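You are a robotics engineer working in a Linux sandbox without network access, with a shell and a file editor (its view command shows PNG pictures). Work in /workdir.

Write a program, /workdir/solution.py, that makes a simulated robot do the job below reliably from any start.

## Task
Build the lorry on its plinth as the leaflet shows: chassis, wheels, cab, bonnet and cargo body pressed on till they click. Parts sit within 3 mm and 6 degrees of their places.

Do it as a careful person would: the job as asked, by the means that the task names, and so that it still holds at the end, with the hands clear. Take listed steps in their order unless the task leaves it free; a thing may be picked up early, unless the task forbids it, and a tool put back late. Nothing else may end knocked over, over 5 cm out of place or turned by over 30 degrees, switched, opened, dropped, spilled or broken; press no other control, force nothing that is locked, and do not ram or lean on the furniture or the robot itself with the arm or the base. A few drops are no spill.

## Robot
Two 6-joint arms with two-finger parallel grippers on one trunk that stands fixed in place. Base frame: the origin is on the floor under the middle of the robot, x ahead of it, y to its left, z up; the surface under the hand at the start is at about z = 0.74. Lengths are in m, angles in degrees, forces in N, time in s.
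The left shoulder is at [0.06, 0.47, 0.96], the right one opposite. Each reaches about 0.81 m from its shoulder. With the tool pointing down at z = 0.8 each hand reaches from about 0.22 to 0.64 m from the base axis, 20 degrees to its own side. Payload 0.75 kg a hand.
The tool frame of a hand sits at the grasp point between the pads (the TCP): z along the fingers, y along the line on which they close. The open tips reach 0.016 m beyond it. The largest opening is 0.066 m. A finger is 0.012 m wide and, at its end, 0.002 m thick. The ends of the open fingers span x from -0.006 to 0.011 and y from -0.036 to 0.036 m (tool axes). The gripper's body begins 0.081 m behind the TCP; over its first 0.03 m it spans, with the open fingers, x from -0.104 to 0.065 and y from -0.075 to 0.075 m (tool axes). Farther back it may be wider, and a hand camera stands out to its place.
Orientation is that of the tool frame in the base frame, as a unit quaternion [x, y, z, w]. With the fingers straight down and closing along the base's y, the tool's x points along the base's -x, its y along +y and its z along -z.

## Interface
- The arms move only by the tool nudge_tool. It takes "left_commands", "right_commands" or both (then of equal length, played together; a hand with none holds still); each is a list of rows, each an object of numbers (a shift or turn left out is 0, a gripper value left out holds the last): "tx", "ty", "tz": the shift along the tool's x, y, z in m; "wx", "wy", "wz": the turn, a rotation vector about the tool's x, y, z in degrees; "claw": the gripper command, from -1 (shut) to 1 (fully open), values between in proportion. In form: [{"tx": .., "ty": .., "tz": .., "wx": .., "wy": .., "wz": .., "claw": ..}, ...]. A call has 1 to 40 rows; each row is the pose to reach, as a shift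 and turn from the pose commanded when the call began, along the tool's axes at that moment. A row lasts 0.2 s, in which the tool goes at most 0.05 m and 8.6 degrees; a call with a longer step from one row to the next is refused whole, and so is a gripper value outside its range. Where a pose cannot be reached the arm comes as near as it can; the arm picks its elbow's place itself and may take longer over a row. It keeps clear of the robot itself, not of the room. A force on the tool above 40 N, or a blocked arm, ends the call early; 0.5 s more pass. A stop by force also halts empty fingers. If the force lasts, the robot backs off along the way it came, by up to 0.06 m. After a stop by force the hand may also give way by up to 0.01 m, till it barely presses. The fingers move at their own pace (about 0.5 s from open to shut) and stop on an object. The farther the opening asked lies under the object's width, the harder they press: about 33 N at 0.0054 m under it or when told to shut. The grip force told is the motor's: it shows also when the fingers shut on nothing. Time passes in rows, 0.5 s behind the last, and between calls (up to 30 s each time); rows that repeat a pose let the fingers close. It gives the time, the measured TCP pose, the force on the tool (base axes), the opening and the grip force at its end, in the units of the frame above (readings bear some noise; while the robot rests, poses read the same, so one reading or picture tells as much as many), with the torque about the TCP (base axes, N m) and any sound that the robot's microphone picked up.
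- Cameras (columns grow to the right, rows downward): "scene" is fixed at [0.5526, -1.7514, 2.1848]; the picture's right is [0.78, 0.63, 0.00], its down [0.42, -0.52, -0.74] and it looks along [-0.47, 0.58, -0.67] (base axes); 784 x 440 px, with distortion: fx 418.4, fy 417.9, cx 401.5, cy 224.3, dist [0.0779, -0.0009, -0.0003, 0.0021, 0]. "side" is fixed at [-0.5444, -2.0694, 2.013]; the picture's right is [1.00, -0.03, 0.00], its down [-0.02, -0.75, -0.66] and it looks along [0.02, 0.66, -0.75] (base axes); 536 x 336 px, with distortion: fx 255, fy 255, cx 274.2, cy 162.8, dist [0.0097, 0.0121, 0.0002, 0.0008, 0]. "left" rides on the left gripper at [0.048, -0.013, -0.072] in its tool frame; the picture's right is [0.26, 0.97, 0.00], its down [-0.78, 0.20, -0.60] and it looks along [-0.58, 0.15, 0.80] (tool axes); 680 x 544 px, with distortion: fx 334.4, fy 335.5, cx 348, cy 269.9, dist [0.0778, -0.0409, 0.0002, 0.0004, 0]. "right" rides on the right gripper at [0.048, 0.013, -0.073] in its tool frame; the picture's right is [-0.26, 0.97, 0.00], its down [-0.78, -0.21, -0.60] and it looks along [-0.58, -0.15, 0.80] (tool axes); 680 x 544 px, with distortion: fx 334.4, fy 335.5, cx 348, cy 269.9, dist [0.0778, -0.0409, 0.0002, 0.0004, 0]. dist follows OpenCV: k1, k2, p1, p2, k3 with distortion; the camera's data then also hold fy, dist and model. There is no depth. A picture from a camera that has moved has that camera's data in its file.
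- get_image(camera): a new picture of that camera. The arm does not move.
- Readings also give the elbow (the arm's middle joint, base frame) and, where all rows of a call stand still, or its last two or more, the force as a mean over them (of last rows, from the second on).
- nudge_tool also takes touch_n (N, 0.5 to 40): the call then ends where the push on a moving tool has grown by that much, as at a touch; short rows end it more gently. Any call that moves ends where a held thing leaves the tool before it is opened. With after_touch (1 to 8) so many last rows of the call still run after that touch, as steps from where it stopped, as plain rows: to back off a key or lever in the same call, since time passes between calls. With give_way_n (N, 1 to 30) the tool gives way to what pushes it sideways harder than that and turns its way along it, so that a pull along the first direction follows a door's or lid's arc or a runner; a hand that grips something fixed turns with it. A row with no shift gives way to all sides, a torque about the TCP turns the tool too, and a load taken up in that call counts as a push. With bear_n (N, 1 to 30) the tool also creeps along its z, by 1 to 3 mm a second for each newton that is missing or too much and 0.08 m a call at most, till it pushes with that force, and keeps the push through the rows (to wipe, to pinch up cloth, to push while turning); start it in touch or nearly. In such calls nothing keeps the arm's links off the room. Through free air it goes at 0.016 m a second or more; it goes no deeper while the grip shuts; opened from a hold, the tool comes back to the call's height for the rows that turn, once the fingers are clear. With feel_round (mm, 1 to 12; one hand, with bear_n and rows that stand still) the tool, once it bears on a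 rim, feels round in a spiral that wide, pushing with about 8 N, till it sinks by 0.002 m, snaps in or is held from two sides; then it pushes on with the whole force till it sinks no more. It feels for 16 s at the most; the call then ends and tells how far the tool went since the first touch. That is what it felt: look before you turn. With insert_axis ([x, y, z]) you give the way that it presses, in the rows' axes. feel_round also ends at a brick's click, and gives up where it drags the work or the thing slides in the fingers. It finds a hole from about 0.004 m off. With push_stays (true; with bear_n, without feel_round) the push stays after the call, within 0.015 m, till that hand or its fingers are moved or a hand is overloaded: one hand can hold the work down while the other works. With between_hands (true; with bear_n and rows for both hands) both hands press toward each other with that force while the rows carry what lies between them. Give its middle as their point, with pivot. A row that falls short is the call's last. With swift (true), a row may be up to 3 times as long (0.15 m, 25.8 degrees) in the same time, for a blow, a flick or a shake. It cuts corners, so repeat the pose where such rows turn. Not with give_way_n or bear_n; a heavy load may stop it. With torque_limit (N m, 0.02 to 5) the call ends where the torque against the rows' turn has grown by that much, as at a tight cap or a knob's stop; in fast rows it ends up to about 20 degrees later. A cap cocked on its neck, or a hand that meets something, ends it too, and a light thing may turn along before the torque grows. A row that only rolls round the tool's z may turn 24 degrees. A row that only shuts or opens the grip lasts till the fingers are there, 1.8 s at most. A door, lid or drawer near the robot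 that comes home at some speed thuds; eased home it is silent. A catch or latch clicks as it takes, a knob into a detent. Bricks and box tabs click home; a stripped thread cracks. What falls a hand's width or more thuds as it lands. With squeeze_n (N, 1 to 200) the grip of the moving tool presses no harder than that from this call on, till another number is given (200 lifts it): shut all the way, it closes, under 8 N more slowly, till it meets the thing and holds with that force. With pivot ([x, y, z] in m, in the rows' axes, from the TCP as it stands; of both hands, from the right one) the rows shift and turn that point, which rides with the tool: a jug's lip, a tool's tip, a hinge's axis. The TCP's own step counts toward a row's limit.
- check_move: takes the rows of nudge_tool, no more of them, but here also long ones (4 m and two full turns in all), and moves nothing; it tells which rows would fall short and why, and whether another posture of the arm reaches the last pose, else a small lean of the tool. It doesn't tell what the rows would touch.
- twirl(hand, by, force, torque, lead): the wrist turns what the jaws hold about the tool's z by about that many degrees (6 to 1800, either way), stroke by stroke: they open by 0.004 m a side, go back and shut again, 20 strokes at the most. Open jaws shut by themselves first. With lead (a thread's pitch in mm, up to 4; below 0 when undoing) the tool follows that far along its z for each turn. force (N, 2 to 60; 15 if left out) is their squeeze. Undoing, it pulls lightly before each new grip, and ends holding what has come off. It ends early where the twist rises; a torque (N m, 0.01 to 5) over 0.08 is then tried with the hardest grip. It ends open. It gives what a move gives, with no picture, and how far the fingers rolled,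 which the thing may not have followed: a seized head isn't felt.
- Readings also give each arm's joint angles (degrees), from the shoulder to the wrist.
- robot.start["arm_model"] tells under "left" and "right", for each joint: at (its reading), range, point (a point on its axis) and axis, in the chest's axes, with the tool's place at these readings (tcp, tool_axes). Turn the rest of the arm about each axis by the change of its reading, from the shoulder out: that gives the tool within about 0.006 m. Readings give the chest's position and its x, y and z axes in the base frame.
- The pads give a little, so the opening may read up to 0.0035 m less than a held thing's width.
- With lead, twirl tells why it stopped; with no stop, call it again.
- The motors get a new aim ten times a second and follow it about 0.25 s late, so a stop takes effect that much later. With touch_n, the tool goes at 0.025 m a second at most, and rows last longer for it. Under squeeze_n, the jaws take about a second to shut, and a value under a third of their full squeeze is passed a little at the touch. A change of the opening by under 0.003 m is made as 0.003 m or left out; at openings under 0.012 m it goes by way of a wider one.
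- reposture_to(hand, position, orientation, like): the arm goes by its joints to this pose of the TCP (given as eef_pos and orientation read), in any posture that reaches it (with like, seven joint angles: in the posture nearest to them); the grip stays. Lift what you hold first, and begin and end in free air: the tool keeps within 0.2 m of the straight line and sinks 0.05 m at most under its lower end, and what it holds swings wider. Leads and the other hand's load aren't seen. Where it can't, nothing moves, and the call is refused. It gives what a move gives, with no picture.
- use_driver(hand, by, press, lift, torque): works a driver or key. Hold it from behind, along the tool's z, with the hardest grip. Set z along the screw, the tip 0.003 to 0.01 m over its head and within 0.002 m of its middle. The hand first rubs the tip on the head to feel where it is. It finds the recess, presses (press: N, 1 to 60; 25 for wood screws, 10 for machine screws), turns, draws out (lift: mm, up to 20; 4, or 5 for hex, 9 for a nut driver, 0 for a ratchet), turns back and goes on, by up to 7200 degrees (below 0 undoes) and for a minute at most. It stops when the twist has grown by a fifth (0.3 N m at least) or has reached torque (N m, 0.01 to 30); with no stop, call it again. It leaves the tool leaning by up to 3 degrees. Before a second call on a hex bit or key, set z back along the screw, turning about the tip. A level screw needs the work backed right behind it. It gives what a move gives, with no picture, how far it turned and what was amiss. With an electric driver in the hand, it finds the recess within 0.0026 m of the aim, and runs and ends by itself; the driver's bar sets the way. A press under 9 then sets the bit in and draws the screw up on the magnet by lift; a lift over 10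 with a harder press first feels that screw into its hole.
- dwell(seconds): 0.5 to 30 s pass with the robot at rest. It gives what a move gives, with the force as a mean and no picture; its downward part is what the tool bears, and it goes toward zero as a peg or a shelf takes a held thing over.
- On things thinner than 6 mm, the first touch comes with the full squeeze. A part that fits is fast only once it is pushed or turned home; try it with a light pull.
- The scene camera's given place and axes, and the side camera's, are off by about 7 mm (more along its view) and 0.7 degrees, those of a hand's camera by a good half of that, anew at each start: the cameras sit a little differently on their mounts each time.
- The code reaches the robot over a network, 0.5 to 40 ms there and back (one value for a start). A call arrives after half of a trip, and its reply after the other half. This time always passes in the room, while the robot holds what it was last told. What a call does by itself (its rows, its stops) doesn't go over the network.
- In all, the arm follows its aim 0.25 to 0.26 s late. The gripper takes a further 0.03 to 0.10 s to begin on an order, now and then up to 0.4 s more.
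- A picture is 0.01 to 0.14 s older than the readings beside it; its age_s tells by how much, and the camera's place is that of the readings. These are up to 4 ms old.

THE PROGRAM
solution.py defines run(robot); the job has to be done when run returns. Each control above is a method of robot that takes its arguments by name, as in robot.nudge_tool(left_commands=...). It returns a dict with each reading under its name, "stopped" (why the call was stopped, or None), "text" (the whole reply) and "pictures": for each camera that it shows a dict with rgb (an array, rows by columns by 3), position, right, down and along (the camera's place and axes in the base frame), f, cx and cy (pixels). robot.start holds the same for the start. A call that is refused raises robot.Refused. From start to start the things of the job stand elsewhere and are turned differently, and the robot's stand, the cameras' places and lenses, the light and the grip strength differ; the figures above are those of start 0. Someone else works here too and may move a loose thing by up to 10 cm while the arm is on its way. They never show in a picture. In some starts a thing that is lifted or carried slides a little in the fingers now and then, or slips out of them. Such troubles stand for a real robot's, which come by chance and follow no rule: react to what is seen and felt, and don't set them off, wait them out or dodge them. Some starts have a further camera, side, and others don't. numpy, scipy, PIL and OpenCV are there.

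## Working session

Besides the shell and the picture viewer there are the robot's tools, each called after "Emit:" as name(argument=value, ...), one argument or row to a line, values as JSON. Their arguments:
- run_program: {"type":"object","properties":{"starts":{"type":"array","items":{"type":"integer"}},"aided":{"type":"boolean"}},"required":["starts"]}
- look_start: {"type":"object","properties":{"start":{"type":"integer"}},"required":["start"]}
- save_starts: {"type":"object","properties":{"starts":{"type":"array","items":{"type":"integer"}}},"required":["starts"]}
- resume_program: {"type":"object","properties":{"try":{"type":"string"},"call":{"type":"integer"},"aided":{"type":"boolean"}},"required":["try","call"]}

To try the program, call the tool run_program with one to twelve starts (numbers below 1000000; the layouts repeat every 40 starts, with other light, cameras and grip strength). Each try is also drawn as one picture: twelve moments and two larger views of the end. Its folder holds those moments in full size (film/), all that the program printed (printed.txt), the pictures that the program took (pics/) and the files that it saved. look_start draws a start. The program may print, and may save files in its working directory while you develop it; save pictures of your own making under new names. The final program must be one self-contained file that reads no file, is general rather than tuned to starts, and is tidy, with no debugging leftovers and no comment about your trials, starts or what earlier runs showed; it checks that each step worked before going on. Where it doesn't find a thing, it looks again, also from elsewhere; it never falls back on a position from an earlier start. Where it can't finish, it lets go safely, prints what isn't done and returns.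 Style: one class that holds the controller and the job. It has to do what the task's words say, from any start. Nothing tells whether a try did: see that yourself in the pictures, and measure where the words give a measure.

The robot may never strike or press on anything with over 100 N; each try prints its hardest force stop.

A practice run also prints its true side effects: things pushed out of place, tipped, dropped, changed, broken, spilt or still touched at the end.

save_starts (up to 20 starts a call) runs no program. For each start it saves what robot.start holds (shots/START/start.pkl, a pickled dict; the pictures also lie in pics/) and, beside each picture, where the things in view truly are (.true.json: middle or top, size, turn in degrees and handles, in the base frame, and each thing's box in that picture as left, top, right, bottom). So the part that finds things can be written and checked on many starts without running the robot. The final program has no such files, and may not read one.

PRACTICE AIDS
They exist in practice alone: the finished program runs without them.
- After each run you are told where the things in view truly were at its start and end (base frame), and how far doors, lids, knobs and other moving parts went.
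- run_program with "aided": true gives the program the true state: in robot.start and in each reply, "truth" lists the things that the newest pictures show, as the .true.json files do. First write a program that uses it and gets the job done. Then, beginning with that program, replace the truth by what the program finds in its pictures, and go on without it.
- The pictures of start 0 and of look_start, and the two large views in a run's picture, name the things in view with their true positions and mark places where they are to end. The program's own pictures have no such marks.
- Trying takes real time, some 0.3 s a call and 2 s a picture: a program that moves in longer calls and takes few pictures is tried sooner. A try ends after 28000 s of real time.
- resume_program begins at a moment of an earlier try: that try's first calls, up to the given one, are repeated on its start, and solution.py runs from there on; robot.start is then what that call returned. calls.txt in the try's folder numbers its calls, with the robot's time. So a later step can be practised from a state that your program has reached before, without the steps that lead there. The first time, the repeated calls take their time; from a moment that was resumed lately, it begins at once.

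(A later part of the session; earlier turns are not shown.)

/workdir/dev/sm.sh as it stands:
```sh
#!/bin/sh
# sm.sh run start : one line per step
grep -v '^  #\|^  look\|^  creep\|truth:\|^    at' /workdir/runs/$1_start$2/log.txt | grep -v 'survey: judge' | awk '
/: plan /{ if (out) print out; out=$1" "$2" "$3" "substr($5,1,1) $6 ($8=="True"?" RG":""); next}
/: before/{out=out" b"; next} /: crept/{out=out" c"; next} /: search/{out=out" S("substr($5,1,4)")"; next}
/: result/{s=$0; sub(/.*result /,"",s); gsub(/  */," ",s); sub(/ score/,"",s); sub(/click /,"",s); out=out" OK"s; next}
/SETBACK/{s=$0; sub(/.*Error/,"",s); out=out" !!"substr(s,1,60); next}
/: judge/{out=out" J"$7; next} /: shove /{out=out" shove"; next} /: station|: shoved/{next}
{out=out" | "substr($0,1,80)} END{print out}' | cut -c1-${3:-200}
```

Emit:
run_program(
  starts=[2,5,7,20,3,1,6,24,9],
  aided=true,
)

```text
start 2: the program ran to its end; ended at 479 s after 183 calls; force stops 0; side effects: none; picture: runs/024_start2/film.png
truly, at the start (base frame, m): slate plinth middle [0.404, 0.054, 0.768], turned -92.0 degrees; lorry engine middle [0.288, 0.317, 0.765], turned -90.0 degrees; lorry radiator middle [0.371, 0.517, 0.746], turned 175.0 degrees; lorry seat middle [0.458, 0.457, 0.77], turned -90.0 degrees; lorry seat middle [0.458, 0.395, 0.77], turned -90.0 degrees; steering column middle [0.458, 0.323, 0.767], turned -90.0 degrees; lorry windscreen middle [0.544, -0.242, 0.767], turned -86.0 degrees; cab roof middle [0.514, -0.122, 0.756], turned -86.0 degrees; lorry fuel tank middle [0.532, 0.443, 0.763], turned -90.0 degrees; oil drum middle [0.407, -0.075, 0.769], turned -87.0 degrees; tailgate middle [0.502, -0.245, 0.761], turned -86.0 degrees; lorry chassis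 middle [0.408, 0.217, 0.764], turned -90.0 degrees; lorry cab middle [0.528, 0.335, 0.787], turned -90.0 degrees; lorry bonnet middle [0.377, 0.351, 0.773], turned -90.0 degrees; cargo body middle [0.298, -0.13, 0.772], turned -5.0 degrees; lorry wheel middle [0.292, 0.453, 0.774], turned 150.0 degrees
truly, at the end (base frame, m): slate plinth middle [0.404, 0.054, 0.768], turned -92.0 degrees; lorry windscreen middle [0.544, -0.242, 0.767], turned -86.0 degrees; cab roof middle [0.514, -0.122, 0.756], turned -86.0 degrees; oil drum middle [0.407, -0.075, 0.769], turned -87.0 degrees; tailgate middle [0.502, -0.245, 0.761], turned -86.0 degrees; lorry chassis middle [0.401, 0.063, 0.793], turned -76.0 degrees; lorry bonnet middle [0.377, 0.351, 0.773], turned -90.0 degrees; cargo body middle [0.298, -0.13, 0.772], turned -5.0 degrees; lorry wheel middle [0.382, 0.453, 0.775], turned 121.0 degrees; lorry wheel middle [0.294, -0.369, 0.774], turned 154.0 degrees; lorry wheel middle [0.384, -0.363, 0.774], turned 154.0 degrees; lorry wheel middle [0.399, -0.246, 0.757], turned 67.0 degrees; chassis parts board middle [0.41, 0.325, 0.753], turned -90.0 degrees; body parts board middle [0.403, -0.234, 0.753], turned -86.0 degrees; lorry leaflet middle [0.721, 0.043, 0.873], turned -91.0 degrees; hut roof middle [0.518, -0.695, 0.772], turned -90.0 degrees
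e "solution.py", line 1957, in persist
    self.setback(setback)
    ~~~~~~~~~~~~^^^^^^^^^
  File "solution.py", line 2030, in setback
    if s.setbacks >= LIMIT: raise SystemError('too many setbacks')
                            ^^^^^^^^^^^^^^^^^^^^^^^^^^^^^^^^^^^^^^
SystemError: too many setbacks

start 5: the program ran to its end; ended at 1125 s after 801 calls; force stops 0; side effects: none; picture: runs/024_start5/film.png
truly, at the start (base frame, m): slate plinth middle [0.4, 0.106, 0.768], turned -94.0 degrees; lorry engine middle [0.267, 0.415, 0.765], turned 78.0 degrees; lorry radiator middle [0.383, 0.549, 0.762], turned 7.0 degrees; lorry seat middle [0.477, 0.524, 0.77], turned -55.0 degrees; lorry seat middle [0.459, 0.432, 0.77], turned -45.0 degrees; steering column middle [0.458, 0.373, 0.767], turned -90.0 degrees; lorry windscreen middle [0.549, -0.204, 0.767], turned -88.0 degrees; cab roof middle [0.522, -0.083, 0.756], turned -88.0 degrees; lorry fuel tank middle [0.532, 0.493, 0.763], turned -90.0 degrees; oil drum middle [0.452, -0.076, 0.769], turned -115.0 degrees; oil drum middle [0.266, -0.22, 0.769], turned 68.0 degrees; tailgate middle [0.507, -0.206, 0.761], turned -88.0 degrees; lorry chassis middle [0.408, 0.267, 0.764], turned -90.0 degrees; lorry cab middle [0.528, 0.385, 0.787], turned -90.0 degrees; lorry bonnet middle [0.377, 0.401, 0.773], turned -90.0 degrees; cargo body middle [0.284, -0.067, 0.772], turned -2.0 degrees
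truly, at the end (base frame, m): slate plinth middle [0.402, 0.108, 0.768], turned -95.0 degrees; lorry engine middle [0.267, 0.415, 0.765], turned 78.0 degrees; lorry radiator middle [0.383, 0.549, 0.762], turned 7.0 degrees; lorry seat middle [0.477, 0.524, 0.77], turned -55.0 degrees; lorry seat middle [0.459, 0.432, 0.77], turned -45.0 degrees; steering column middle [0.458, 0.373, 0.767], turned -90.0 degrees; lorry windscreen middle [0.549, -0.204, 0.767], turned -88.0 degrees; cab roof middle [0.522, -0.083, 0.756], turned -88.0 degrees; lorry fuel tank middle [0.532, 0.493, 0.763], turned -90.0 degrees; oil drum middle [0.452, -0.076, 0.769], turned -115.0 degrees; oil drum middle [0.266, -0.22, 0.769], turned 68.0 degrees; tailgate middle [0.507, -0.206, 0.761], turned -88.0 degrees; lorry chassis middle [0.4, 0.109, 0.791], turned -95.0 degrees; lorry cab middle [0.528, 0.385, 0.787], turned -90.0 degrees; lorry bonnet middle [0.377, 0.401, 0.773], turned -90.0 degrees; cargo body middle [0.284, -0.067, 0.772], turned -2.0 degrees
e "solution.py", line 1957, in persist
    self.setback(setback)
    ~~~~~~~~~~~~^^^^^^^^^
  File "solution.py", line 2030, in setback
    if s.setbacks >= LIMIT: raise SystemError('too many setbacks')
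                            ^^^^^^^^^^^^^^^^^^^^^^^^^^^^^^^^^^^^^^
SystemError: too many setbacks

start 7: the program ran to its end; ended at 844 s after 599 calls; force stops 0; side effects: none; picture: runs/024_start7/film.png
truly, at the start (base frame, m): slate plinth middle [0.415, 0.087, 0.768], turned -90.0 degrees; lorry engine middle [0.273, 0.362, 0.765], turned -15.0 degrees; lorry radiator middle [0.326, 0.531, 0.77], turned 1.0 degrees; lorry seat middle [0.493, 0.522, 0.77], turned 11.0 degrees; lorry seat middle [0.458, 0.445, 0.77], turned -90.0 degrees; steering column middle [0.458, 0.373, 0.767], turned -90.0 degrees; lorry windscreen middle [0.55, -0.203, 0.767], turned -90.0 degrees; cab roof middle [0.528, -0.081, 0.756], turned -90.0 degrees; lorry fuel tank middle [0.532, 0.493, 0.763], turned -90.0 degrees; oil drum middle [0.441, -0.023, 0.769], turned -73.0 degrees; oil drum middle [0.523, -0.33, 0.769], turned 170.0 degrees; tailgate middle [0.508, -0.203, 0.761], turned -90.0 degrees; lorry chassis middle [0.408, 0.267, 0.764], turned -90.0 degrees; lorry cab middle [0.528, 0.385, 0.787], turned -90.0 degrees; lorry bonnet middle [0.377, 0.401, 0.773], turned -90.0 degrees; cargo body middle [0.322, -0.083, 0.772], turned -90.0 degrees
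truly, at the end (base frame, m): slate plinth middle [0.414, 0.086, 0.768], turned -91.0 degrees; lorry engine middle [0.273, 0.362, 0.765], turned -15.0 degrees; lorry radiator middle [0.326, 0.531, 0.77], turned 1.0 degrees; lorry seat middle [0.493, 0.522, 0.77], turned 11.0 degrees; lorry seat middle [0.458, 0.445, 0.77], turned -90.0 degrees; lorry windscreen middle [0.55, -0.203, 0.767], turned -90.0 degrees; cab roof middle [0.528, -0.081, 0.756], turned -90.0 degrees; lorry fuel tank middle [0.532, 0.493, 0.763], turned -90.0 degrees; oil drum middle [0.442, -0.025, 0.769], turned -73.0 degrees; oil drum middle [0.523, -0.33, 0.769], turned 170.0 degrees; tailgate middle [0.508, -0.203, 0.761], turned -90.0 degrees; lorry chassis middle [0.412, 0.086, 0.791], turned -91.0 degrees; lorry cab middle [0.528, 0.385, 0.787], turned -90.0 degrees; lorry bonnet middle [0.377, 0.401, 0.773], turned -90.0 degrees; cargo body middle [0.322, -0.083, 0.772], turned -90.0 degrees; lorry wheel middle [0.315, 0.129, 0.782], turned -1.0 degrees

start 20: the program ran to its end; ended at 1119 s after 761 calls; force stops 0; side effects: none; picture: runs/024_start20/film.png
truly, at the start (base frame, m): slate plinth middle [0.564, 0.053, 0.768], turned -84.0 degrees; lorry engine middle [0.42, 0.307, 0.765], turned 145.0 degrees; lorry radiator middle [0.432, 0.387, 0.77], turned -90.0 degrees; lorry seat middle [0.469, 0.547, 0.747], turned -173.0 degrees; lorry seat middle [0.591, 0.457, 0.77], turned 133.0 degrees; steering column middle [0.608, 0.323, 0.767], turned -90.0 degrees; lorry windscreen middle [0.7, -0.253, 0.767], turned -90.0 degrees; cab roof middle [0.667, -0.097, 0.756], turned -178.0 degrees; lorry fuel tank middle [0.682, 0.443, 0.763], turned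 -90.0 degrees; oil drum middle [0.563, -0.102, 0.769], turned -63.0 degrees; oil drum middle [0.508, -0.226, 0.769], turned 40.0 degrees; tailgate middle [0.658, -0.253, 0.761], turned -90.0 degrees; lorry chassis middle [0.558, 0.217, 0.764], turned -90.0 degrees; lorry cab middle [0.678, 0.335, 0.787], turned -90.0 degrees; lorry bonnet middle [0.527, 0.351, 0.773], turned -90.0 degrees; cargo body middle [0.472, -0.133, 0.772], turned -90.0 degrees
truly, at the end (base frame, m): slate plinth middle [0.539, 0.05, 0.768], turned -88.0 degrees; lorry engine middle [0.42, 0.307, 0.765], turned 145.0 degrees; lorry radiator middle [0.432, 0.387, 0.77], turned -90.0 degrees; lorry seat middle [0.469, 0.547, 0.747], turned -173.0 degrees; lorry seat middle [0.591, 0.457, 0.77], turned 133.0 degrees; steering column middle [0.608, 0.323, 0.767], turned -90.0 degrees; lorry windscreen middle [0.7, -0.253, 0.767], turned -90.0 degrees; cab roof middle [0.667, -0.097, 0.756], turned -178.0 degrees; oil drum middle [0.563, -0.102, 0.769], turned -63.0 degrees; oil drum middle [0.508, -0.226, 0.769], turned 40.0 degrees; tailgate middle [0.658, -0.253, 0.761], turned -90.0 degrees; lorry chassis middle [0.537, 0.05, 0.79], turned -89.0 degrees; lorry cab middle [0.678, 0.335, 0.787], turned -90.0 degrees; lorry bonnet middle [0.527, 0.351, 0.773], turned -90.0 degrees; cargo body middle [0.472, -0.133, 0.772], turned -90.0 degrees; lorry wheel middle [0.438, 0.089, 0.781], turned 1.0 degrees

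start 3: the program ran to its end; ended at 761 s after 542 calls; force stops 0; side effects: none; picture: runs/024_start3/film.png
truly, at the start (base frame, m): slate plinth middle [0.362, 0.045, 0.768], turned -89.0 degrees; lorry engine middle [0.433, 0.502, 0.763], turned -167.0 degrees; lorry radiator middle [0.265, 0.483, 0.77], turned -7.0 degrees; lorry seat middle [0.443, 0.436, 0.77], turned 100.0 degrees; lorry seat middle [0.392, 0.429, 0.77], turned 152.0 degrees; steering column middle [0.391, 0.288, 0.767], turned 71.0 degrees; lorry windscreen middle [0.5, -0.253, 0.767], turned -90.0 degrees; cab roof middle [0.478, -0.131, 0.756], turned -90.0 degrees; lorry fuel tank middle [0.482, 0.443, 0.763], turned -90.0 degrees; oil drum middle [0.402, -0.144, 0.769], turned 48.0 degrees; oil drum middle [0.42, -0.303, 0.769], turned -130.0 degrees; tailgate middle [0.458, -0.253, 0.761], turned -90.0 degrees; lorry chassis middle [0.365, 0.188, 0.764], turned 91.0 degrees; lorry cab middle [0.478, 0.335, 0.787], turned -90.0 degrees; lorry bonnet middle [0.327, 0.351, 0.773], turned -90.0 degrees; cargo body middle [0.272, -0.108, 0.772], turned -91.0 degrees
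truly, at the end (base frame, m): slate plinth middle [0.36, 0.043, 0.768], turned -88.0 degrees; lorry engine middle [0.433, 0.502, 0.763], turned -167.0 degrees; lorry radiator middle [0.265, 0.483, 0.77], turned -7.0 degrees; lorry seat middle [0.443, 0.436, 0.77], turned 100.0 degrees; lorry seat middle [0.392, 0.429, 0.77], turned 152.0 degrees; steering column middle [0.391, 0.288, 0.767], turned 71.0 degrees; lorry windscreen middle [0.5, -0.253, 0.767], turned -90.0 degrees; cab roof middle [0.478, -0.131, 0.756], turned -90.0 degrees; lorry fuel tank middle [0.482, 0.443, 0.763], turned -90.0 degrees; oil drum middle [0.402, -0.144, 0.769], turned 48.0 degrees; oil drum middle [0.42, -0.303, 0.769], turned -130.0 degrees; tailgate middle [0.458, -0.253, 0.761], turned -90.0 degrees; lorry chassis middle [0.358, 0.043, 0.791], turned -88.0 degrees; lorry cab middle [0.478, 0.335, 0.787], turned -90.0 degrees; lorry bonnet middle [0.327, 0.351, 0.773], turned -90.0 degrees; cargo body middle [0.272, -0.108, 0.772], turned -91.0 degrees

start 1: the program ran to its end; ended at 983 s after 745 calls; force stops 0; side effects: none; picture: runs/024_start1/film.png
truly, at the start (base frame, m): slate plinth middle [0.463, 0.061, 0.768], turned -91.0 degrees; lorry engine middle [0.338, 0.317, 0.765], turned -90.0 degrees; lorry radiator middle [0.353, 0.383, 0.77], turned -137.0 degrees; lorry seat middle [0.51, 0.492, 0.77], turned 170.0 degrees; lorry seat middle [0.503, 0.368, 0.77], turned 77.0 degrees; steering column middle [0.52, 0.417, 0.767], turned 155.0 degrees; lorry windscreen middle [0.573, -0.262, 0.767], turned -91.0 degrees; cab roof middle [0.553, -0.14, 0.756], turned -91.0 degrees; lorry fuel tank middle [0.593, 0.442, 0.763], turned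 -168.0 degrees; oil drum middle [0.465, -0.118, 0.769], turned -91.0 degrees; oil drum middle [0.482, -0.3, 0.769], turned 74.0 degrees; tailgate middle [0.531, -0.261, 0.761], turned -91.0 degrees; lorry chassis middle [0.458, 0.217, 0.764], turned -90.0 degrees; lorry cab middle [0.578, 0.335, 0.787], turned -90.0 degrees; lorry bonnet middle [0.427, 0.351, 0.773], turned -90.0 degrees; cargo body middle [0.347, -0.139, 0.772], turned -91.0 degrees
truly, at the end (base frame, m): slate plinth middle [0.463, 0.06, 0.768], turned -91.0 degrees; lorry engine middle [0.338, 0.317, 0.765], turned -90.0 degrees; lorry radiator middle [0.353, 0.383, 0.77], turned -137.0 degrees; lorry seat middle [0.51, 0.492, 0.77], turned 170.0 degrees; lorry seat middle [0.503, 0.368, 0.77], turned 77.0 degrees; steering column middle [0.52, 0.417, 0.767], turned 155.0 degrees; lorry windscreen middle [0.573, -0.262, 0.767], turned -91.0 degrees; cab roof middle [0.553, -0.14, 0.756], turned -91.0 degrees; lorry fuel tank middle [0.474, 0.06, 0.813], turned 89.0 degrees; oil drum middle [0.513, 0.081, 0.835], turned -46.0 degrees; oil drum middle [0.513, 0.037, 0.835], turned -5.0 degrees; tailgate middle [0.531, -0.261, 0.761], turned -91.0 degrees; lorry chassis middle [0.461, 0.06, 0.79], turned -91.0 degrees; lorry cab middle [0.578, 0.335, 0.787], turned -90.0 degrees; lorry bonnet middle [0.427, 0.351, 0.773], turned -90.0 degrees; cargo body middle [0.548, 0.059, 0.822], turned -91.0 degrees
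Not done: step 18 wheel

start 6: the program ran to its end; ended at 626 s after 410 calls; force stops 0; side effects: none; picture: runs/024_start6/film.png
truly, at the start (base frame, m): slate plinth middle [0.464, 0.064, 0.768], turned -91.0 degrees; lorry engine middle [0.338, 0.317, 0.765], turned -90.0 degrees; lorry radiator middle [0.332, 0.387, 0.77], turned -90.0 degrees; lorry seat middle [0.541, 0.482, 0.77], turned -51.0 degrees; lorry seat middle [0.508, 0.375, 0.77], turned -27.0 degrees; steering column middle [0.5, 0.305, 0.767], turned 128.0 degrees; lorry windscreen middle [0.585, -0.252, 0.767], turned -91.0 degrees; cab roof middle [0.566, -0.091, 0.756], turned 148.0 degrees; lorry fuel tank middle [0.615, 0.444, 0.763], turned -65.0 degrees; oil drum middle [0.514, -0.039, 0.754], turned 178.0 degrees; oil drum middle [0.481, -0.245, 0.769], turned 92.0 degrees; tailgate middle [0.543, -0.251, 0.761], turned -91.0 degrees; lorry chassis middle [0.458, 0.217, 0.764], turned -90.0 degrees; lorry cab middle [0.578, 0.335, 0.787], turned -90.0 degrees; lorry bonnet middle [0.427, 0.351, 0.773], turned -90.0 degrees; cargo body middle [0.338, -0.123, 0.772], turned -136.0 degrees
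truly, at the end (base frame, m): slate plinth middle [0.464, 0.064, 0.768], turned -91.0 degrees; lorry engine middle [0.338, 0.317, 0.765], turned -90.0 degrees; lorry radiator middle [0.332, 0.387, 0.77], turned -90.0 degrees; lorry seat middle [0.541, 0.482, 0.77], turned -51.0 degrees; lorry seat middle [0.508, 0.375, 0.77], turned -27.0 degrees; steering column middle [0.5, 0.305, 0.767], turned 128.0 degrees; lorry windscreen middle [0.544, -0.253, 0.767], turned -91.0 degrees; cab roof middle [0.527, -0.093, 0.756], turned 148.0 degrees; lorry fuel tank middle [0.475, 0.063, 0.813], turned -91.0 degrees; oil drum middle [0.495, -0.033, 0.754], turned 137.0 degrees; oil drum middle [0.514, 0.085, 0.835], turned 34.0 degrees; tailgate middle [0.502, -0.252, 0.761], turned -91.0 degrees; lorry chassis middle [0.462, 0.064, 0.79], turned -91.0 degrees; lorry cab middle [0.578, 0.335, 0.787], turned -90.0 degrees; lorry bonnet middle [0.427, 0.351, 0.773], turned -90.0 degrees; cargo body middle [0.549, 0.062, 0.822], turned -91.0 degrees
e "solution.py", line 1957, in persist
    self.setback(setback)
    ~~~~~~~~~~~~^^^^^^^^^
  File "solution.py", line 2030, in setback
    if s.setbacks >= LIMIT: raise SystemError('too many setbacks')
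                            ^^^^^^^^^^^^^^^^^^^^^^^^^^^^^^^^^^^^^^
SystemError: too many setbacks

start 24: the program ran to its end; ended at 1214 s after 779 calls; force stops 0; side effects: none; picture: runs/024_start24/film.png
truly, at the start (base frame, m): slate plinth middle [0.465, 0.045, 0.768], turned -90.0 degrees; lorry engine middle [0.338, 0.317, 0.765], turned -90.0 degrees; lorry radiator middle [0.518, 0.475, 0.77], turned 129.0 degrees; lorry seat middle [0.428, 0.52, 0.753], turned -105.0 degrees; lorry seat middle [0.315, 0.396, 0.77], turned 36.0 degrees; steering column middle [0.508, 0.323, 0.767], turned -90.0 degrees; lorry windscreen middle [0.6, -0.253, 0.767], turned -90.0 degrees; cab roof middle [0.578, -0.11, 0.756], turned 106.0 degrees; lorry fuel tank middle [0.61, 0.425, 0.763], turned 153.0 degrees; oil drum middle [0.471, -0.041, 0.761], turned -142.0 degrees; oil drum middle [0.501, -0.196, 0.769], turned 179.0 degrees; tailgate middle [0.558, -0.253, 0.761], turned -90.0 degrees; lorry chassis middle [0.458, 0.217, 0.764], turned -90.0 degrees; lorry cab middle [0.578, 0.335, 0.787], turned -90.0 degrees; lorry bonnet middle [0.427, 0.351, 0.773], turned -90.0 degrees; cargo body middle [0.372, -0.133, 0.772], turned -90.0 degrees
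truly, at the end (base frame, m): slate plinth middle [0.465, 0.045, 0.768], turned -90.0 degrees; lorry engine middle [0.338, 0.317, 0.765], turned -90.0 degrees; lorry radiator middle [0.518, 0.475, 0.77], turned 129.0 degrees; lorry seat middle [0.428, 0.52, 0.753], turned -105.0 degrees; lorry seat middle [0.315, 0.396, 0.77], turned 36.0 degrees; steering column middle [0.508, 0.323, 0.767], turned -90.0 degrees; lorry windscreen middle [0.562, -0.255, 0.767], turned -91.0 degrees; cab roof middle [0.542, -0.112, 0.756], turned 106.0 degrees; lorry fuel tank middle [0.477, 0.045, 0.813], turned 90.0 degrees; oil drum middle [0.515, 0.023, 0.835], turned 179.0 degrees; oil drum middle [0.516, 0.067, 0.835], turned -99.0 degrees; tailgate middle [0.52, -0.255, 0.761], turned -91.0 degrees; lorry chassis middle [0.463, 0.045, 0.79], turned -90.0 degrees; lorry cab middle [0.578, 0.335, 0.787], turned -90.0 degrees; lorry bonnet middle [0.427, 0.351, 0.773], turned -90.0 degrees; cargo body middle [0.55, 0.045, 0.822], turned -90.0 degrees
e "solution.py", line 1957, in persist
    self.setback(setback)
    ~~~~~~~~~~~~^^^^^^^^^
  File "solution.py", line 2030, in setback
    if s.setbacks >= LIMIT: raise SystemError('too many setbacks')
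                            ^^^^^^^^^^^^^^^^^^^^^^^^^^^^^^^^^^^^^^
SystemError: too many setbacks

start 9: the program ran to its end; ended at 958 s after 869 calls; force stops 0; side effects: none; picture: runs/024_start9/film.png
truly, at the start (base frame, m): slate plinth middle [0.408, 0.093, 0.768], turned -92.0 degrees; lorry engine middle [0.288, 0.367, 0.765], turned -90.0 degrees; lorry radiator middle [0.378, 0.475, 0.77], turned 1.0 degrees; lorry seat middle [0.467, 0.502, 0.77], turned 13.0 degrees; lorry seat middle [0.29, 0.424, 0.77], turned 40.0 degrees; steering column middle [0.464, 0.343, 0.767], turned 72.0 degrees; lorry windscreen middle [0.55, -0.203, 0.767], turned -90.0 degrees; cab roof middle [0.528, -0.081, 0.756], turned -90.0 degrees; lorry fuel tank middle [0.532, 0.493, 0.763], turned -90.0 degrees; oil drum middle [0.436, -0.022, 0.769], turned -65.0 degrees; oil drum middle [0.508, -0.3, 0.769], turned -177.0 degrees; tailgate middle [0.508, -0.203, 0.761], turned -90.0 degrees; lorry chassis middle [0.408, 0.267, 0.764], turned -90.0 degrees; lorry cab middle [0.528, 0.385, 0.787], turned -90.0 degrees; lorry bonnet middle [0.377, 0.401, 0.773], turned -90.0 degrees; cargo body middle [0.289, -0.082, 0.772], turned 176.0 degrees
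truly, at the end (base frame, m): slate plinth middle [0.408, 0.093, 0.768], turned -92.0 degrees; lorry engine middle [0.288, 0.367, 0.765], turned -90.0 degrees; lorry radiator middle [0.378, 0.475, 0.77], turned 1.0 degrees; lorry seat middle [0.467, 0.502, 0.77], turned 13.0 degrees; lorry seat middle [0.29, 0.424, 0.77], turned 40.0 degrees; steering column middle [0.464, 0.343, 0.767], turned 72.0 degrees; lorry windscreen middle [0.549, -0.203, 0.767], turned -90.0 degrees; cab roof middle [0.527, -0.081, 0.756], turned -90.0 degrees; lorry fuel tank middle [0.419, 0.092, 0.813], turned -92.0 degrees; oil drum middle [0.459, 0.113, 0.835], turned -46.0 degrees; oil drum middle [0.458, 0.069, 0.835], turned 108.0 degrees; tailgate middle [0.548, 0.089, 0.827], turned 89.0 degrees; lorry chassis middle [0.406, 0.093, 0.79], turned -92.0 degrees; lorry cab middle [0.528, 0.385, 0.787], turned -90.0 degrees; lorry bonnet middle [0.377, 0.401, 0.773], turned -90.0 degrees; cargo body middle [0.493, 0.09, 0.822], turned -91.0 degrees
```

```bash
cd /workdir; for s in 2 5 7 20 3 1 6 24 9; do echo "== $s"; sh dev/sm.sh 024 $s 220; done
```

```text
== 2
94 0 chassis: l0.4 !!('stopped in row 6 (left hand): the held thing left the tool JTrue JTrue
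211 0 chassis: l0.4 !!('stopped in row 12 (left hand): the held thing left the too JFalse JFalse JFalse JTrue JFalse !!('the chassis is nowhere to be seen')  JTrue JTrue
472 0 chassis: l0.8 !!('the chassis is not where it was')  | Traceback (most recent call last): |   File "solution.py", line 1954, in persist |     action() |     ~~~~~~^^ |   File "solution.py", line 1974, in <lambda> |
== 5
95 0 chassis: l0.3 b c OK[0.4 0.1 0.8] 0.68 True 
185 1 wheel: l0.9 S(whee) b c OK[0.5 0.8 1.1] 0.53 True 
293 2 wheel: l0.4 b c OK[0.2 0.1 0. ] 0.62 True 
390 3 wheel: r1.3 b c OK[0.6 0.1 0.4] 0.62 True 
499 4 wheel: r1.5 b S(whee) c S(whee) S(whee) OK[0.7 0.3 0.2] 0.00 False  !!('the wheel is not seated')  JTrue JTrue
721 4 wheel: l1.2 b c OK[0.1 2.2 0.8] 0.00 False  !!('the wheel is not seated')  JTrue JTrue
872 4 wheel: l1.4 b S(whee) c OK[0.3 1.8 0.5] 0.00 False  !!('the wheel is not seated')  JTrue JTrue
1024 4 wheel: l2.1 b S(whee) c OK[0.2 1.9 0.6] 0.00 False  !!('the wheel is not seated')  | Traceback (most recent call last): |   File "solution.py", line 1954, in persist |     action() |     ~~~~~~^^ |   File "solutio
== 7
95 0 chassis: l0.3 b c OK[0.3 0.1 0.7] 0.67 True 
182 1 wheel: l1.0 S(whee) b S(whee) c S(whee) OK[0.5 0.6 0.6] 0.46 True 
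300 2 wheel: l0.5 S(whee) b S(whee) c S(whee) OK[0.8 0.6 0.5] 0.48 True 
411 3 wheel: r1.3 b c OK[0.7 0.2 0.4] 0.68 True 
510 4 wheel: r1.5 S(whee) b S(whee) c S(whee) OK[1. 0.4 0.6] 0.00 False  !!('the wheel is not seated')  JTrue JTrue
731 4 wheel: r2.6 b c S(whee) OK[0.7 1.7 0.1] 0.45 True 
== 20
96 0 chassis: l1.8 b c OK[0.5 0.3 0.5] 0.67 True 
188 1 wheel: l0.8 b c OK[0.3 0.2 0.3] 0.57 True 
302 2 wheel: l1.7 b c OK[1.6 2.9 2.5] 0.33 True 
437 3 wheel: r1.9 b c OK[0.4 0.1 0.4] 0.55 True  shove shove shove
829 4 wheel: r3.9 b c OK[1.1 0.2 0.2] 0.57 True  shove shove
== 3
95 0 chassis: l0.3 b c OK[0.2 0.8 0.4] 0.66 True 
184 1 wheel: l1.7 b c S(plin) OK[ 3.2 -26.1 1. ] 0.42 False  !!('the wheel is not seated') 
332 1 wheel: l4.3 S(plin) b c OK[0.7 0.2 0.7] 0.45 True 
425 2 wheel: l0.7 S(whee) S(whee) b S(whee) c S(whee) OK[0.6 0.9 0.7] 0.50 True 
533 3 wheel: r1.4 S(whee) S(whee) b c OK[1.7 1.9 0. ] 0.53 True 
650 4 wheel: r0.9 S(whee) b S(whee) c S(whee) OK[2.7 2.6 0.2] 0.50 True 
== 1
94 0 chassis: l0.6 b c OK[0.4 0.4 0.2] 0.67 True 
181 14 tank: l0.7 b c OK[ 0.1 -0.1 0.8] 0.62 False 
251 15 cargo: l2.4 b S(carg) c b c b c OK[0.5 0.2 0.5] 0.58 True  JTrue
474 16 drum: l3.0 b S(drum) c OK[0.2 0.8 1.3] 0.55 False 
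550 17 drum: r2.9 S(drum) b S(drum) c S(drum) OK[0.4 0.7 1.4] 0.40 False 
622 18 wheel: r34.2 RG !!('the wheel is not where it was')  JTrue JTrue
692 18 wheel: r34.0 RG S(whee) S(whee) JTrue
761 18 wheel: r34.5 RG
805 18 wheel: r34.6 RG
851 18 wheel: r34.6 RG !!('the wheel is not where it was')  JTrue JTrue
931 18 wheel: r34.5 RG
== 6
 shove
191 0 chassis: l0.5 b c OK[ 0.2 -0. 0.9] 0.67 True 
258 14 tank: linf !!('no way to grasp the tank')  JTrue
298 14 tank: l2.9 b c OK[0.4 0.2 0.3] 0.60 False 
357 15 cargo: l1.1 S(carg) b c OK[2.4 0.4 0.4] 0.65 True 
448 16 drum: r5.5 S(drum) S(drum) b S(drum) c S(drum) OK[0.2 0.6 0.6] 0.41 False 
528 17 drum: r9.8 RG !!('the drum is not where it was')  JTrue JTrue
595 17 drum: linf !!('no way to grasp the drum')  JTrue
626 17 drum: linf !!('no way to grasp the drum')  | Traceback (most recent call last): |   File "solution.py", line 1954, in persist |     action() |     ~~~~~~^^ |   File "solution.py", line 1974, in <lambda> |     if n
== 24
 shove
188 0 chassis: l0.7 b c OK[0.5 0.8 0.3] 0.63 True 
248 14 tank: l0.9 b c OK[ 0.4 -0.3 0.8] 0.68 False 
334 15 cargo: l2.0 !!('stopped in row 5 (left hand): the held thing left the tool JTrue JTrue
423 15 cargo: l2.5 b c OK[0.6 0.6 1.1] 0.63 True 
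527 16 drum: r4.8 S(drum) S(drum) b S(drum) c S(drum) OK[0.4 0.6 0.6] 0.43 False  JTrue
634 17 drum: r7.8 RG !!('the drum is not where it was')  JTrue JTrue
727 17 drum: r7.8 RG !!('the drum is not where it was')  JTrue JTrue
825 17 drum: r7.8 RG
885 17 drum: l3.2 S(drum) S(drum) b S(drum) c OK[0.3 0.8 1.2] 0.49 False 
957 18 wheel: r33.9 RG S(whee) S(whee) JTrue
1038 18 wheel: r33.9 RG S(whee) S(whee) JTrue
1110 18 wheel: r34.5 RG S(whee) S(whee)
1160 18 wheel: r34.5 RG S(whee) S(whee)
1204 18 wheel: r34.5 RG !!('the wheel is not where it was')  | Traceback (most recent call last): |   File "solution.py", line 1954, in persist |     action() |     ~~~~~~^^ |   File "solution.py", line 1974, in <lambda>
== 9
94 0 chassis: l0.3 b c OK[0.2 0.4 1. ] 0.69 True 
183 14 tank: l0.3 b c OK[0.3 0.1 0.9] 0.67 False 
247 15 cargo: l0.9 b c OK[0.2 0.5 0.9] 0.67 True 
347 16 drum: l1.0 S(drum) b S(drum) c S(drum) b S(drum) c S(drum) b S(drum) c S(drum) OK[0.6 0.5 1.1] 0.40 False 
630 17 drum: r2.7 S(drum) S(drum) b S(drum) c S(drum) OK[0.5 0.6 0.4] 0.44 False 
700 18 wheel: r6.4 RG
740 18 wheel: l2.1 S(whee) S(whee) b S(whee) c OK[0.2 1.4 0.6] 0.53 False 
809 19 tailgate: r6.1 RG
864 19 tailgate: l2.3 S(plin) b c OK[0.3 0.2 0.1] 0.64 False 
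```

```bash
cd /workdir; sed -n '/ 4 wheel: plan right 1.5/,/SETBACK/p' runs/024_start7/log.txt | sed 's/  */ /g' | cut -c1-210 | tail -32; echo; sed -n '/ 1 wheel: plan left 1.7/,/SETBACK/p' runs/024_start3/log.txt | sed 's/  */ /g' | cut -c1-210 | tail -36
```

```text
 #457 nudge_ r n3 [ 3.1 -1.1 2.6] F[-1. -0.1 -0.6] w0.0 g22 
 #458 nudge_ r n3 [ 0.2 -0.3 0.3] F[-1. -0.2 -0.5] w0.0 g21 
 #459 nudge_ r n3 [ 0.1 -0.2 -0.2] F[-0.8 -0.4 -1. ] w0.0 g22 
 #460 nudge_ r n3 [ 0.1 -0.1 -0.2] F[-0.7 -0.6 -0.7] w0.0 g22 
 #461 nudge_ r n3 [ 22.2 -15.8 -1.9] F[ -1.8 -10. -0.9] w0.0 g22 
 #462 nudge_ r n3 [ 7.4 -12.7 6.1] F[ -2.7 -22.5 0. ] w0.0 g22 
 #464 nudge_ r n3 [-3.9 2. -3.5] F[-2.2 -1.9 -0.1] w0.0 g22 
 #465 nudge_ r n5 [ 18.5 -4.6 -20.1] F[-3.3 -2.3 0.2] w0.0 g22 
 look [85] tool [-0. 0.1 -0.3] plinth [-0.4 -0.6 0.2] left:0.61/81 plin:0.61/1444 whee:0.58/331
 #468 nudge_ l n2 [ -7.7 -30. -40.2] F[ 2.3 -0.1 4.3] w0.0 g23 
 #469 nudge_ l n3 [ 0.5 -1.5 -4.6] F[ 1.3 -1.1 -0.5] w0.0 g23 
 #470 nudge_ l n5 [ 2. -6.8 -27.1] F[ 2.4 -1.5 -1. ] w0.0 g22 
 #471 nudge_ l n20 [ 72.5 312.3 -328.5] F[-0.7 -0.3 -0.4] w0.0 g23 
 #472 nudge_ r n24 [-249.5 -69.6 -486.4] F[ 0.4 -0.2 0.4] w0.0 g22 
 #473 nudge_ l n2 [0. 0. 0.] F[-0.7 -0.8 -0.4] w0.0 g23 
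 #474 nudge_ l n19 [-125.8 -326.9 232.3] F[-1.6 0.9 -0.2] w0.0 g23 
 look [86] tool [ 0.1 -0.2 -0.2] plinth [-0.3 0.3 0. ] left:0.52/155 plin:0.57/401
 #477 nudge_ l n5 [ 2.1 5.1 30.8] F[-1. 0.3 -0.2] w0.0 g23 
 #478 nudge_ l n3 [-0. -0. 0.2] F[-1.9 2.3 0.2] w0.0 g22 
 #479 nudge_ l n3 [-0.1 -0.1 0.2] F[ 1.2 1.6 -1.2] w0.0 g22 
 look [87] tool [0. 0.3 0.6] plinth [ 0.5 0. -0.1] left:0.38/107 plin:0.57/179 chas:0.44/97
 #482 nudge_ l n3 [0.3 0.3 3.2] F[0.1 0.5 1. ] w0.0 g22 
 #483 nudge_ l n3 [ 6.7 15. 18.9] F[ 2.6 -2.6 11.4] w0.0 g23 
 #484 nudge_ l n3 [1.6 1.3 3.5] F[ 2.5 -0.8 16.2] w0.0 g23 
 #485 nudge_ l n3 [-1.7 3.9 3.9] F[-0.5 -1.9 14.6] w0.0 g23 
 #486 nudge_ l n3 [6.7 1.5 4.4] F[ 3.5 -2.1 23.3] w0.0 g23 
 #488 nudge_ l n3 [ 0.2 -0.7 -5.1] F[-0.8 0.2 -0.9] w0.0 g23 
 #489 nudge_ l n5 [ -1.1 -3.6 -28. ] F[ 3. -2.7 -0.1] w0.0 g23 
 #490 nudge_ l n19 [ -24.3 313.9 -279. ] F[1.3 0.5 1.5] w0.0 g22 
 690 4 wheel: result [1. 0.4 0.6] score 0.00 click False 
 truth: est-true rel. plinth [185.2 -82.8 1. ] tilt 90 (plinth [ 2.9 -4.3 0.4])
 690 4 wheel: SETBACK RuntimeError('the wheel is not seated') 

 #159 nudge_ r n2 [0. 0. 0.] F[-0.3 -0.1 -1.1] w0.0 g26 head pan, tilt: [16.7, 62.7]
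 #160 nudge_ r n36 [ -61.7 -146.7 111.8] F[0.1 0.5 0.4] w0.0 g26 head pan, tilt: [16.7, 62.7]
 look [37] tool [0.5 1. 0.4] plinth [ 0.1 -0.1 -0.1] righ:0.63/92 plin:0.62/853 roof:0.68/121 carg:0.51/134
 #163 nudge_ r n5 [-10.6 3. 27.8] F[0.5 0.2 0.2] w0.0 g26 head pan, tilt: [16.7, 62.7]
 #164 nudge_ r n3 [ 0.1 0.1 -0.2] F[1.3 2.4 0.6] w0.0 g26 head pan, tilt: [16.7, 62.7]
 #165 nudge_ r n3 [-0.2 -0.2 0.2] F[ 0.9 1.2 -0.2] w0.0 g26 head pan, tilt: [16.7, 62.7]
 look [38] tool [-0.1 0.1 -0.1] plinth [-0.1 -0. -0. ] righ:0.54/70 plin:0.74/323 roof:0.71/84 carg:0.42/49
 #168 nudge_ r n3 [-1.5 0.5 3.9] F[-2.2 -3.5 -0.8] w0.0 g26 head pan, tilt: [16.7, 62.7]
 #169 nudge_ r n3 [-0. 0.1 0.2] F[-0.4 -0.2 -0.4] w0.0 g26 head pan, tilt: [16.7, 62.7]
 #170 nudge_ r n3 [-0.1 -0. 0.2] F[-0.5 -0.9 -0.7] w0.0 g26 head pan, tilt: [16.7, 62.7]
 #171 nudge_ r n3 [-0.1 -0. 0.2] F[-0.5 -0.2 0.5] w0.0 g25 head pan, tilt: [16.7, 62.7]
 #172 nudge_ r n3 [-15.2 -4.6 16.3] F[ 1.4 1.7 11.3] w0.0 g26 head pan, tilt: [16.7, 62.7]
 #173 nudge_ r n3 [-4.4 -0.3 4.6] F[ 2.1 2.1 16.1] w0.0 g25 head pan, tilt: [16.7, 62.7]
 #174 nudge_ r n3 [-4.4 0.7 4. ] F[-1.7 0.3 16.6] w0.0 g25 head pan, tilt: [16.7, 62.7]
 #175 nudge_ r n3 [-3.2 -5. 6.6] F[ 2.9 3.9 23.7] w0.0 g25 head pan, tilt: [16.7, 62.7]
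 #176 nudge_ l n3 [ 14.1 2.3 -17.2] F[ 0.7 11.4 -1.7] w52.0 g33 head pan, tilt: [16.7, 62.7]
 #177 nudge_ l n3 [ 3.8 1.1 -2. ] F[-3.6 13.3 -9.3] w52.0 g33 head pan, tilt: [16.7, 62.7]
 #178 nudge_ l n3 [3.3 5.1 6.7] F[-2.8 20.1 -1.2] w52.0 g33 head pan, tilt: [16.7, 62.7] | heard: pop
 #179 nudge_ l n3 [ 7. 4.5 -0.7] F[-2.4 20.7 -4.6] w52.0 g33 head pan, tilt: [16.7, 62.7] | heard: snap
 288 1 wheel: search plinth from 0.28 [-5.5 15.2 0. ] [-0. -0. -2.5]
 look [39] tool [0.3 0. 0.6] plinth [-7.5 15.6 -2.1] hand [-0.8 0. 0.1 -0.1 -1.2 -0.6] left:0.60/258 plin:0.29/588 chas:0.31/522 whee:0.50/269 bonn:0.50/300
 #183 nudge_ l n2 [0. 0. 0.] F[ 1.2 1.5 -1.7] w54.2 g1 head pan, tilt: [16.7, 62.7]
 #184 nudge_ l n6 [ 1.7 -0.2 -43.8] F[-0.4 0.4 0.4] w54.0 g0 head pan, tilt: [16.7, 62.7]
 look [40] tool [ 0.4 0.2 -0.4] plinth [ 0. -0. 0.] left:0.67/303 plin:0.29/1079 chas:0.31/978 whee:0.49/257 whee:0.43/70 radi:0.58/91 bonn:0.62/449
 #188 nudge_ r n3 [ 1.9 -0.8 -5.1] F[ 2.1 2.2 -1.4] w0.0 g26 head pan, tilt: [16.7, 62.7]
 #189 nudge_ r n5 [ 8.4 -4.8 -24.2] F[ 0.2 0.7 -0.3] w0.0 g26 head pan, tilt: [16.7, 62.7]
 #190 nudge_ r n22 [-341.7 -144.1 -348.6] F[0.5 0. 0.3] w0.0 g26 head pan, tilt: [16.7, 62.7]
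 #191 nudge_ l n2 [0. 0. 0.] F[ 0.7 -0.2 0. ] w66.0 g0 head pan, tilt: [16.7, 62.7]
 #192 nudge_ l n30 [ 17.4 62.3 -31.7] F[ 0.7 -3.5 0.4] w66.0 g0 head pan, tilt: [16.7, 62.7]
 look [41] tool [ 0.1 -1.6 0.6] plinth [-0. 0. 0.] left:0.63/204 righ:0.53/277 plin:0.27/1066 chas:0.33/726 whee:0.47/185 wind:0.51/47 roof:0.70/146 carg:0.43/811 drum:0.71/69 whee:0.62/235 tail:0.48/43
 #195 nudge_ l n9 [48.6 32.8 12.2] F[ 1.6 -2.7 0.3] w66.0 g0 head pan, tilt: [16.7, 62.7]
 look [42] tool [ 0.4 -0.4 0.4] plinth [ 0.1 -0. -0. ] righ:0.50/299 plin:0.26/1581 chas:0.32/1162 whee:0.49/308 whee:0.44/123 whee:0.45/111 carg:0.50/409 drum:0.62/55 drum:0.60/41 whee:0.52/89 tail:0.43/53
 #198 nudge_ l n19 [-86. 8.7 37.3] F[-0.3 -0.3 -0.4] w66.0 g0 head pan, tilt: [16.7, 62.7]
 look [43] tool [-1.2 0.5 -0.2] plinth [-0. 0. 0.] left:0.64/255 plin:0.25/952 chas:0.27/765 whee:0.42/176 carg:0.42/148
 321 1 wheel: result [ 3.2 -26.1 1. ] score 0.42 click False 
 321 1 wheel: SETBACK RuntimeError('the wheel is not seated') 
```

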